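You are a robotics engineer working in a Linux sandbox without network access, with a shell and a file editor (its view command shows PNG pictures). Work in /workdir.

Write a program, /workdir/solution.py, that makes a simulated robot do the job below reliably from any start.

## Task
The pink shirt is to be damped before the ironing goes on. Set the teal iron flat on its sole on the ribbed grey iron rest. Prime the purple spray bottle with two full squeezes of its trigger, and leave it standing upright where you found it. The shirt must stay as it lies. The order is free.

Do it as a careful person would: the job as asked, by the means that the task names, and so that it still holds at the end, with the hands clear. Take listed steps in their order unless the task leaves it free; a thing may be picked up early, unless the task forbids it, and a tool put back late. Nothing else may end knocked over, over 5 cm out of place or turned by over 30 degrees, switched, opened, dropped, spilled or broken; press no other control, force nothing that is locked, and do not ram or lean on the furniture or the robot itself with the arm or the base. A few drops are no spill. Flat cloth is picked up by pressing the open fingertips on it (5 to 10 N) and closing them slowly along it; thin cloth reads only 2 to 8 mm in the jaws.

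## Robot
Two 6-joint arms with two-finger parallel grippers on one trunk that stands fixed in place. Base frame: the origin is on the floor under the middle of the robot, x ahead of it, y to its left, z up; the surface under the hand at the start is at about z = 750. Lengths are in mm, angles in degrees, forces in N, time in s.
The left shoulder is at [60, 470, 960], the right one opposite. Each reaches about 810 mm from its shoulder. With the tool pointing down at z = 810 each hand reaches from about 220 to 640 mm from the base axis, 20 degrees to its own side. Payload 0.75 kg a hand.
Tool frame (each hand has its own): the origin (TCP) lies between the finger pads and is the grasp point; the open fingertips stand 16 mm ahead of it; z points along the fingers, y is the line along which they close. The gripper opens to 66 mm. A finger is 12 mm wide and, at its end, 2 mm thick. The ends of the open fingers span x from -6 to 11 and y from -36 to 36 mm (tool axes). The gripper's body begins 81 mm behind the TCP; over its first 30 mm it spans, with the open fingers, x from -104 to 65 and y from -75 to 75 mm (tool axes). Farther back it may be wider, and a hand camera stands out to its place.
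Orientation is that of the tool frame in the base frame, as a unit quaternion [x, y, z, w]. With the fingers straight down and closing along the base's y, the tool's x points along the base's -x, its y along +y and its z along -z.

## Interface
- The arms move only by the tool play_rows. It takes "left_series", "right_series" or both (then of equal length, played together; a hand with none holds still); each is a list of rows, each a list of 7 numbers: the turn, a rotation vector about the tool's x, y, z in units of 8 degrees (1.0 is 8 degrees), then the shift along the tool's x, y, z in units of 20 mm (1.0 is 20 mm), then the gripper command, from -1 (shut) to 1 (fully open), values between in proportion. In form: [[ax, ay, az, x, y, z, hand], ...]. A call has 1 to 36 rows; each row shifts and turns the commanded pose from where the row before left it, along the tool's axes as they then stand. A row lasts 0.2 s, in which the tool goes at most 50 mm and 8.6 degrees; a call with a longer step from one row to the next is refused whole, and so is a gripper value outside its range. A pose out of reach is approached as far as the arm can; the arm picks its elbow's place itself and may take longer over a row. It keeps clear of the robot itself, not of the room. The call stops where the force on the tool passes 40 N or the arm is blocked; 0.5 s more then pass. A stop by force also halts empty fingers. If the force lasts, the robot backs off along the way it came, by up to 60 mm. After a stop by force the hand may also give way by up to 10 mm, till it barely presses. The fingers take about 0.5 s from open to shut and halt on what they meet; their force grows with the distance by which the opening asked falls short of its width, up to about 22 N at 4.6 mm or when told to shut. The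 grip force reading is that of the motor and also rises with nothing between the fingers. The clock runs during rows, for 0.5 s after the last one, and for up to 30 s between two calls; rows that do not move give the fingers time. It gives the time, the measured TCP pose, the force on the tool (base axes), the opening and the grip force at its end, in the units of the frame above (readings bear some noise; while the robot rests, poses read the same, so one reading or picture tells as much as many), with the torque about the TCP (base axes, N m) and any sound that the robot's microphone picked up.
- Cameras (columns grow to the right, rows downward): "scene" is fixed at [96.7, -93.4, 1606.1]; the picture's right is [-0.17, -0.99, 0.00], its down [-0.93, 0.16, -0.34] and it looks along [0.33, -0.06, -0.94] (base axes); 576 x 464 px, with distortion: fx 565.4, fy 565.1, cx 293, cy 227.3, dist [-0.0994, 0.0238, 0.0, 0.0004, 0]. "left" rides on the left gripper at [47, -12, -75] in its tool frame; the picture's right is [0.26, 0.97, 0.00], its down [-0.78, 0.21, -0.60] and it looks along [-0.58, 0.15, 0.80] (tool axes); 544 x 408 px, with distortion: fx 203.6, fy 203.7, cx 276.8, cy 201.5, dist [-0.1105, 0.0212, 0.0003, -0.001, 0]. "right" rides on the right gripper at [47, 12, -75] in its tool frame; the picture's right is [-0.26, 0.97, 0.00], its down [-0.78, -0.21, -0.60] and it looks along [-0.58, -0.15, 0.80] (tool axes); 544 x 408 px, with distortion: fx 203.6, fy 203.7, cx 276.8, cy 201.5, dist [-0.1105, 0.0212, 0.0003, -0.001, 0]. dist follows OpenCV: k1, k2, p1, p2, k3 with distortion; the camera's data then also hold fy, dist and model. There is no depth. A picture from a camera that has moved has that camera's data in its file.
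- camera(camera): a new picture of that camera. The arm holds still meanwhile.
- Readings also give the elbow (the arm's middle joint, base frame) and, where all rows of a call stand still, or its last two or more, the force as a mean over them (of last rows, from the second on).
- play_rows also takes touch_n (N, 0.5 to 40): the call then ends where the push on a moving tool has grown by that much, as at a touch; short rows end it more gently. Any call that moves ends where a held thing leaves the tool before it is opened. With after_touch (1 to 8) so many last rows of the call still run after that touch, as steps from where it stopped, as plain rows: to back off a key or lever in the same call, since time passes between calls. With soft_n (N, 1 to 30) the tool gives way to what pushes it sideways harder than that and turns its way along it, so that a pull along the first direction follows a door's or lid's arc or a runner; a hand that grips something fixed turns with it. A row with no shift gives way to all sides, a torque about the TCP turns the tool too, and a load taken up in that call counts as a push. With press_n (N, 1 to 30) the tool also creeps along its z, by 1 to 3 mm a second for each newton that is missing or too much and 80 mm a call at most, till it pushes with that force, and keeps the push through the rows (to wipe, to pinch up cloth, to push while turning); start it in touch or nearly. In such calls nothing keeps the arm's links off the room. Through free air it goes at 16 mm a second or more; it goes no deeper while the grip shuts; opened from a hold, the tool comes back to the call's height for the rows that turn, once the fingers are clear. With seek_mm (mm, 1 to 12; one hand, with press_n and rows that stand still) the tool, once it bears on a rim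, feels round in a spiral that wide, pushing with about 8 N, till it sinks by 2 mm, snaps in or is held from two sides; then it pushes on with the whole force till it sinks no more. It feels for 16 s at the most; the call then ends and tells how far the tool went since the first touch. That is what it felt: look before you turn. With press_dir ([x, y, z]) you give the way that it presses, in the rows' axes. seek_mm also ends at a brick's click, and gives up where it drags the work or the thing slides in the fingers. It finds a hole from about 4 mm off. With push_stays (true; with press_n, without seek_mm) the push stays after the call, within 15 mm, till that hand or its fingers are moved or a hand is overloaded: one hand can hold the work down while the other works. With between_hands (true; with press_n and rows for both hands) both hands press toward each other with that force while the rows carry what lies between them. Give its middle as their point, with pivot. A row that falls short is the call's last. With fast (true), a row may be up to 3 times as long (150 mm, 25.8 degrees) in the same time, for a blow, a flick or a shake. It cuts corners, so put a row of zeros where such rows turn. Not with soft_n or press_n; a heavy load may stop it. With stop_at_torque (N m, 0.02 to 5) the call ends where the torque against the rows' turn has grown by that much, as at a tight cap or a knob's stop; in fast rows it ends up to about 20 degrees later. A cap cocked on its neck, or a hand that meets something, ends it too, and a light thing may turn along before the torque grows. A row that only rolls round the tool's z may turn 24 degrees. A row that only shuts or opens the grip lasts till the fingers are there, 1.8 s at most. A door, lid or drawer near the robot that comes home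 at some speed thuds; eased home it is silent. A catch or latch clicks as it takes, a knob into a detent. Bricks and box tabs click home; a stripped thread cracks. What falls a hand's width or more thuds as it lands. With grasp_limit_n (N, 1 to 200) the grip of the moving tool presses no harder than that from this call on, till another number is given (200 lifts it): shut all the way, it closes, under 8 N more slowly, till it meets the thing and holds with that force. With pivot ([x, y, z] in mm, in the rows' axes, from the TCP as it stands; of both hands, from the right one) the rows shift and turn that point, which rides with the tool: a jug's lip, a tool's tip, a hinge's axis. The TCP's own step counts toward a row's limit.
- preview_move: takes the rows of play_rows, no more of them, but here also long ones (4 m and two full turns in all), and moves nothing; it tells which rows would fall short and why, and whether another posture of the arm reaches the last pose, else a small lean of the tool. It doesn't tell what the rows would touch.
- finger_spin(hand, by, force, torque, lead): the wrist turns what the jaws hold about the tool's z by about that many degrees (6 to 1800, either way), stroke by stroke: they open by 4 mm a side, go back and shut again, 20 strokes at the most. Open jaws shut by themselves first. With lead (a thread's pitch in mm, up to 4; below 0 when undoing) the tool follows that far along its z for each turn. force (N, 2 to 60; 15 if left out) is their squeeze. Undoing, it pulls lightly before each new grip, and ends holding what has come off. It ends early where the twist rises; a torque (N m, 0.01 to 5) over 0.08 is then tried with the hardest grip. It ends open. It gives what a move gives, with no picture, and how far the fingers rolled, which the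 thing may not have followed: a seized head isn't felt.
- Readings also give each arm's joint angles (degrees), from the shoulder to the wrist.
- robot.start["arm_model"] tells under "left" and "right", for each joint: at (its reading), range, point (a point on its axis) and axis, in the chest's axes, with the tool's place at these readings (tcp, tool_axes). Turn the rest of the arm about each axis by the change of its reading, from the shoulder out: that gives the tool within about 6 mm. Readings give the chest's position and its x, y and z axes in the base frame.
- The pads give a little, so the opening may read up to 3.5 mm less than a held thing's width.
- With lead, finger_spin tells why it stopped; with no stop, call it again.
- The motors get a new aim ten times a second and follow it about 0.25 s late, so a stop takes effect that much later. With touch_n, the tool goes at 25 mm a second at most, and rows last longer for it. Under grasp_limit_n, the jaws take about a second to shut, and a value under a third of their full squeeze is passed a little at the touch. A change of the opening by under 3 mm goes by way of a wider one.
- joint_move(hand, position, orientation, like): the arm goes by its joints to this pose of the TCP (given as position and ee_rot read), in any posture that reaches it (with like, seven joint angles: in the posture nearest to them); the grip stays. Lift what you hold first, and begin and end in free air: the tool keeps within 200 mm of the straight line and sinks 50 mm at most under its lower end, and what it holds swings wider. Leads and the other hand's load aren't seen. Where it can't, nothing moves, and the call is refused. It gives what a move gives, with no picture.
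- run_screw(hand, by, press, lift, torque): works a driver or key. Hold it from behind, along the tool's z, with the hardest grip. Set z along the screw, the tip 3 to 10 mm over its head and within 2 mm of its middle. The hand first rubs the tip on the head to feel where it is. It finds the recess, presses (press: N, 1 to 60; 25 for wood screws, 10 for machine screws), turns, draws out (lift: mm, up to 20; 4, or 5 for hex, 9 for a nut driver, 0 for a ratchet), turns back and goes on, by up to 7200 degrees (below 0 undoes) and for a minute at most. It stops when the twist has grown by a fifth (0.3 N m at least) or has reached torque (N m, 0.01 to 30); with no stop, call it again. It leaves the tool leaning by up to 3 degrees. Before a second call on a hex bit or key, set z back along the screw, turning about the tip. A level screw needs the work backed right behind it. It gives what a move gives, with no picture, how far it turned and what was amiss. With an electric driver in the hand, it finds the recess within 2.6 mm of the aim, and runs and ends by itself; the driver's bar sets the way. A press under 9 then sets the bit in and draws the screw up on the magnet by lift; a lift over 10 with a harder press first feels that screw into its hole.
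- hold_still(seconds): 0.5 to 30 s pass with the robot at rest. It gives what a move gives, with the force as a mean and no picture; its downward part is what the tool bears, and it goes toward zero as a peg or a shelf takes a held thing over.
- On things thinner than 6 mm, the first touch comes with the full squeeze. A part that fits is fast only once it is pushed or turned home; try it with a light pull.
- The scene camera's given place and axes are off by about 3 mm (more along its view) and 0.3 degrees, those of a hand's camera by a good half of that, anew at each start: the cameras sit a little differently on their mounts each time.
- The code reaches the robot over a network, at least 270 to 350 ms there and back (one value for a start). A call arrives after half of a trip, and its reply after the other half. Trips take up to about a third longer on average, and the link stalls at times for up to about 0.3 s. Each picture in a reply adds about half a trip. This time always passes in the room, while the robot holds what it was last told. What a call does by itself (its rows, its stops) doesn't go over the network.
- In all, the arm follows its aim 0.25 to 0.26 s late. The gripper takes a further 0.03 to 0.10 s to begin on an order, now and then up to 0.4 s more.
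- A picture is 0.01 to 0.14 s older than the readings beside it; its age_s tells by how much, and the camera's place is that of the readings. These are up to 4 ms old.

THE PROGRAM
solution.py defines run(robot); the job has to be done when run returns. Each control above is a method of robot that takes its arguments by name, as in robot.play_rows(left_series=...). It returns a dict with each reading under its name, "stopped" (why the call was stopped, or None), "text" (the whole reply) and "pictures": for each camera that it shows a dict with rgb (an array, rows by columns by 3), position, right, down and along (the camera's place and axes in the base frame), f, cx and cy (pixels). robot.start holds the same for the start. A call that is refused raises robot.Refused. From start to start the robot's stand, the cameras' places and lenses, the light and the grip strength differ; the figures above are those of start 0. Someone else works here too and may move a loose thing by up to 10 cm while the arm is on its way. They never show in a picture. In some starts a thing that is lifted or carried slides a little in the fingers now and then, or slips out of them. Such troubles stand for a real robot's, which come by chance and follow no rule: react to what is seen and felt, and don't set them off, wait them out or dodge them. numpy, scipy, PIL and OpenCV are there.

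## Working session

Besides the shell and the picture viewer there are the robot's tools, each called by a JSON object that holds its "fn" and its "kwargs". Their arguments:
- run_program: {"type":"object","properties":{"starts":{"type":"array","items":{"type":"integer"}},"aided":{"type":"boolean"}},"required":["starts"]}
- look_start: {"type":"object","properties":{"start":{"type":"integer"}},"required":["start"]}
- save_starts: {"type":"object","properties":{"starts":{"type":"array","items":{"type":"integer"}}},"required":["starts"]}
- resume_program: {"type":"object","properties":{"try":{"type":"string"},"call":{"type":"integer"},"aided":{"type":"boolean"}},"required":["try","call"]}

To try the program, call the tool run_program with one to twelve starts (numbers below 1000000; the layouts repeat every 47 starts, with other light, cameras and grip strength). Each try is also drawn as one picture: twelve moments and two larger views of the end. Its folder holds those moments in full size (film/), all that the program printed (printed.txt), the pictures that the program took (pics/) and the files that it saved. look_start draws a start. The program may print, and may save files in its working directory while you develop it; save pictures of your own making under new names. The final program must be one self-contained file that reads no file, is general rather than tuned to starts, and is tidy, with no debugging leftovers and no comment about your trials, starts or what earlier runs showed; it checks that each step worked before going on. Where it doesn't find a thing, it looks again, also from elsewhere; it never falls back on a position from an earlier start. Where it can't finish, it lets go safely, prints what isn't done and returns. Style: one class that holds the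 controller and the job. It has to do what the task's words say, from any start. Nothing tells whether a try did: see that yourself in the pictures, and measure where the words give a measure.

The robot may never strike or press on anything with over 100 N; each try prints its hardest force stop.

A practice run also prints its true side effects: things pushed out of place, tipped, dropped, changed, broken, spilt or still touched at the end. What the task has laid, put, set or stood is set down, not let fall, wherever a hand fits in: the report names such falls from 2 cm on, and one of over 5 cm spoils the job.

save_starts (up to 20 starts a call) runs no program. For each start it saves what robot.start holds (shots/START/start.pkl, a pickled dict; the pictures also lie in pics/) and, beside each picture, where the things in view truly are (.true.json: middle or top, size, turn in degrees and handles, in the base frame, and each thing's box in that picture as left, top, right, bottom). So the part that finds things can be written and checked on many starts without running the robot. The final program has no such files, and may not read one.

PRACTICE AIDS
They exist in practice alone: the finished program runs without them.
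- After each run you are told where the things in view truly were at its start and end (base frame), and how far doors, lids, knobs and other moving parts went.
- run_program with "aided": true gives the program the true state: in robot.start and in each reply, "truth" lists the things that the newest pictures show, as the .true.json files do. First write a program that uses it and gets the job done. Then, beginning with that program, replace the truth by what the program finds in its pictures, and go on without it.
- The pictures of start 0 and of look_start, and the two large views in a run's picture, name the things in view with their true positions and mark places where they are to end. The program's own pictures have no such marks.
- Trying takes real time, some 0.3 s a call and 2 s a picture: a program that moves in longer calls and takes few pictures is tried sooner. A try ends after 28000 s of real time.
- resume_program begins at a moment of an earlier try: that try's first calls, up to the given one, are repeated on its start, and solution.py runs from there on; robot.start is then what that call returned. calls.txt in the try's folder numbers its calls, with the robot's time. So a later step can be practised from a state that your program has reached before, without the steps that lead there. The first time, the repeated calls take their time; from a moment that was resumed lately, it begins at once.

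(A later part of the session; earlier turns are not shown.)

View /workdir/view/ends_034.png

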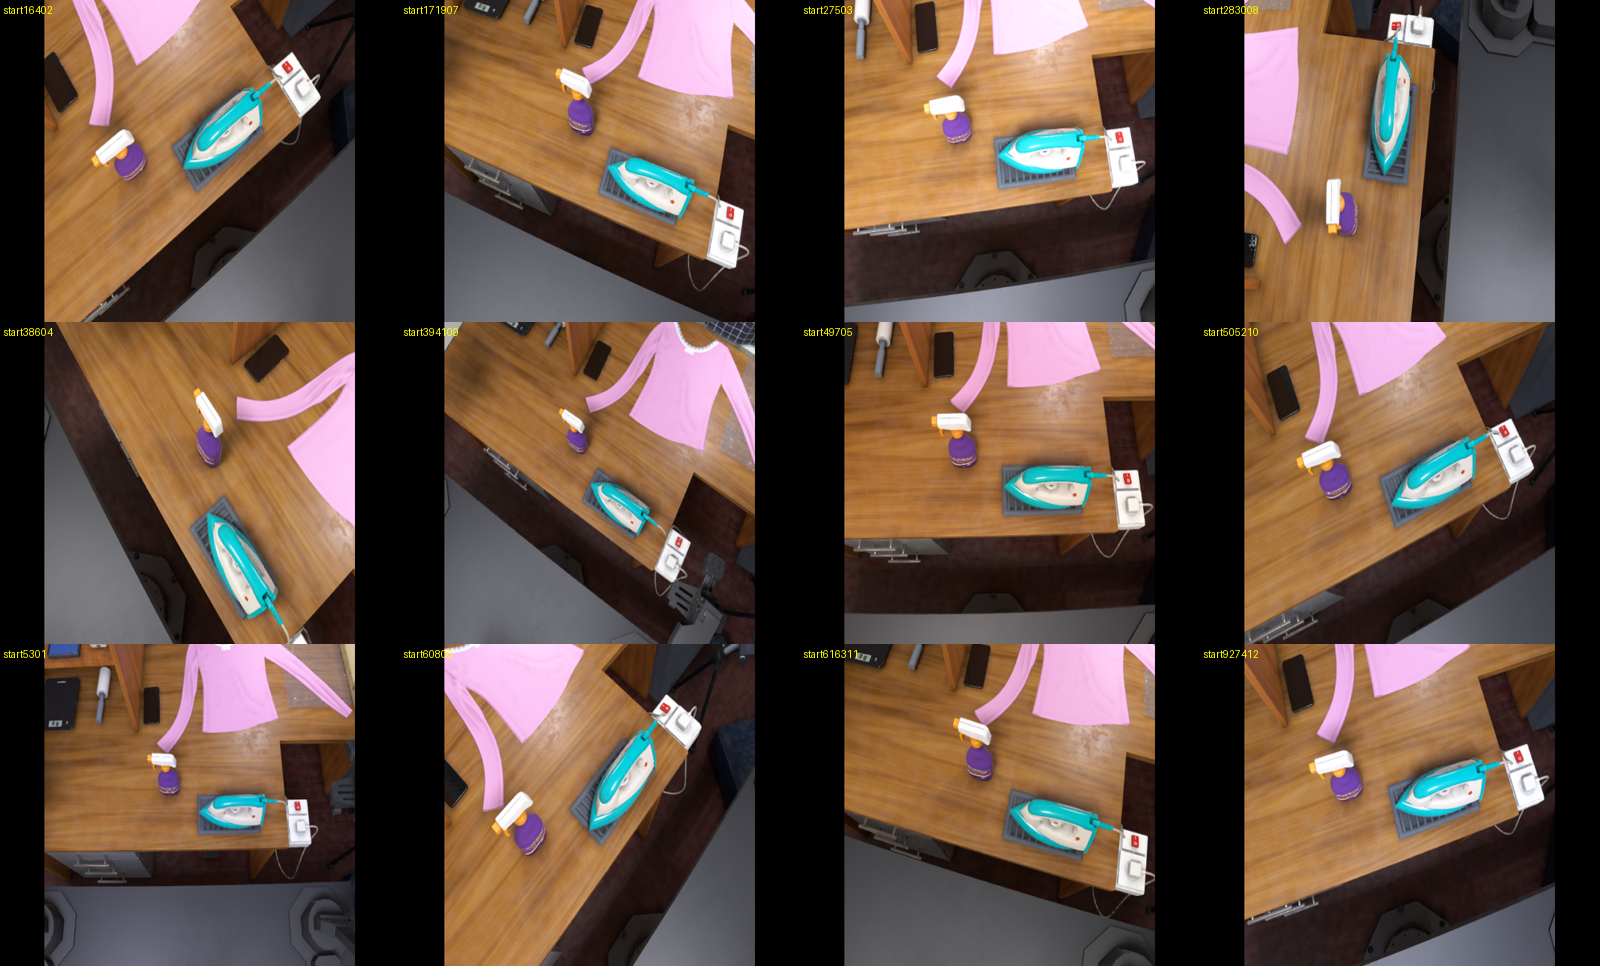

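View /workdir/runs/034_start171907/film.png

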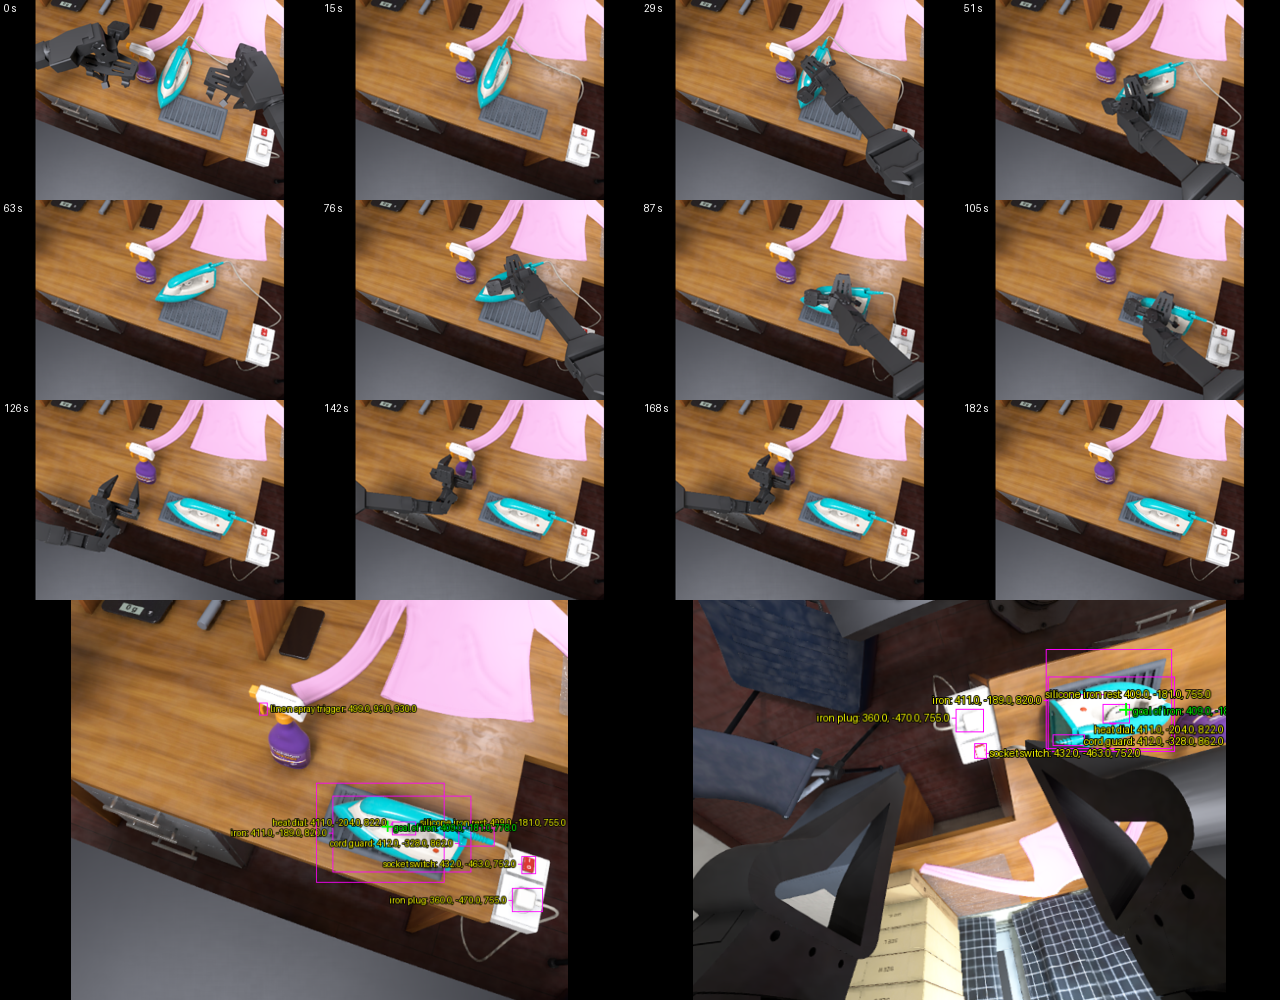

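View /workdir/runs/034_start5301/film.png

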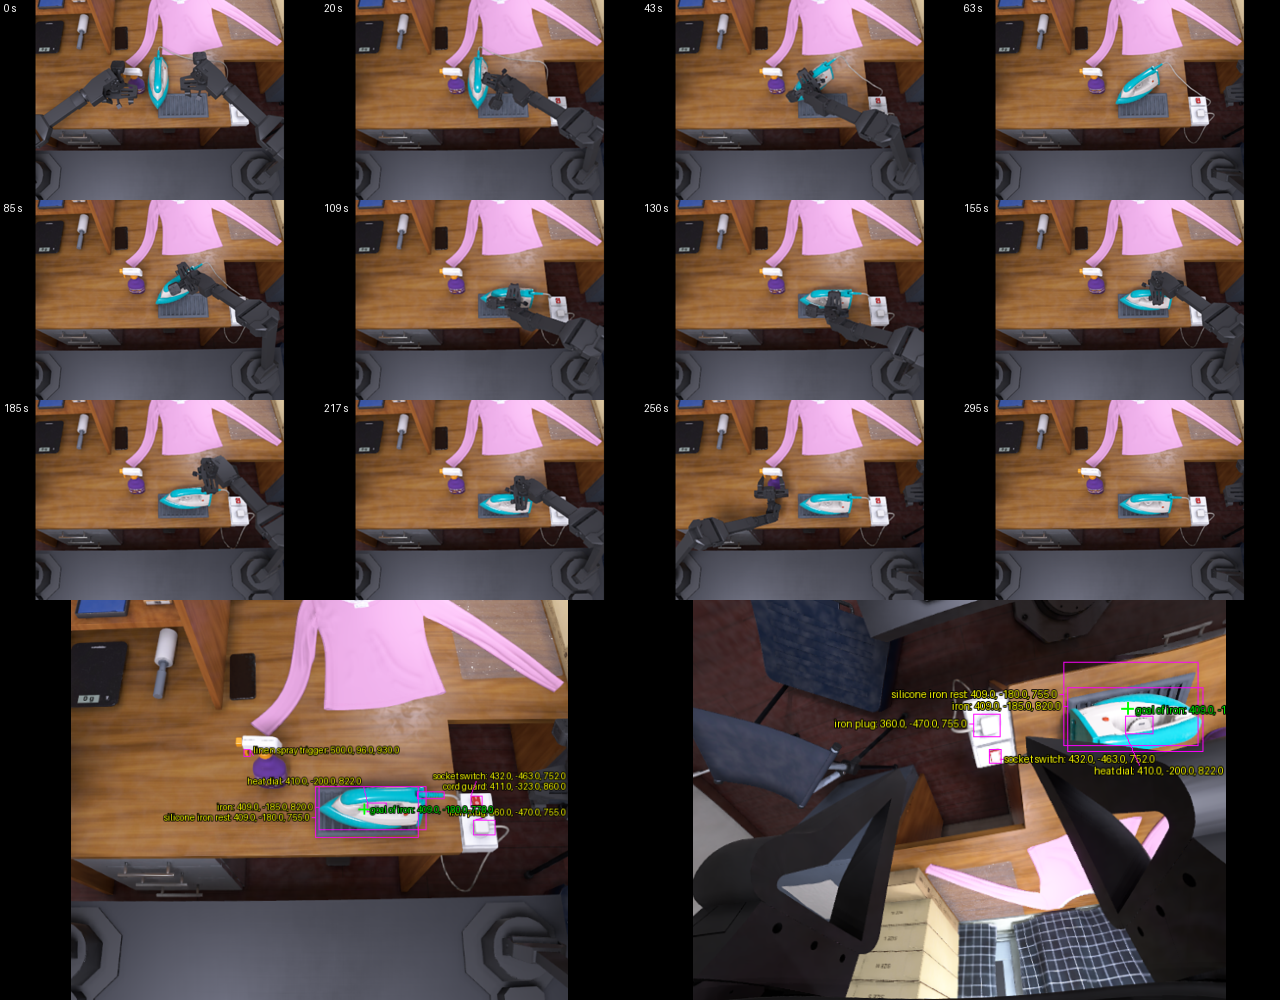

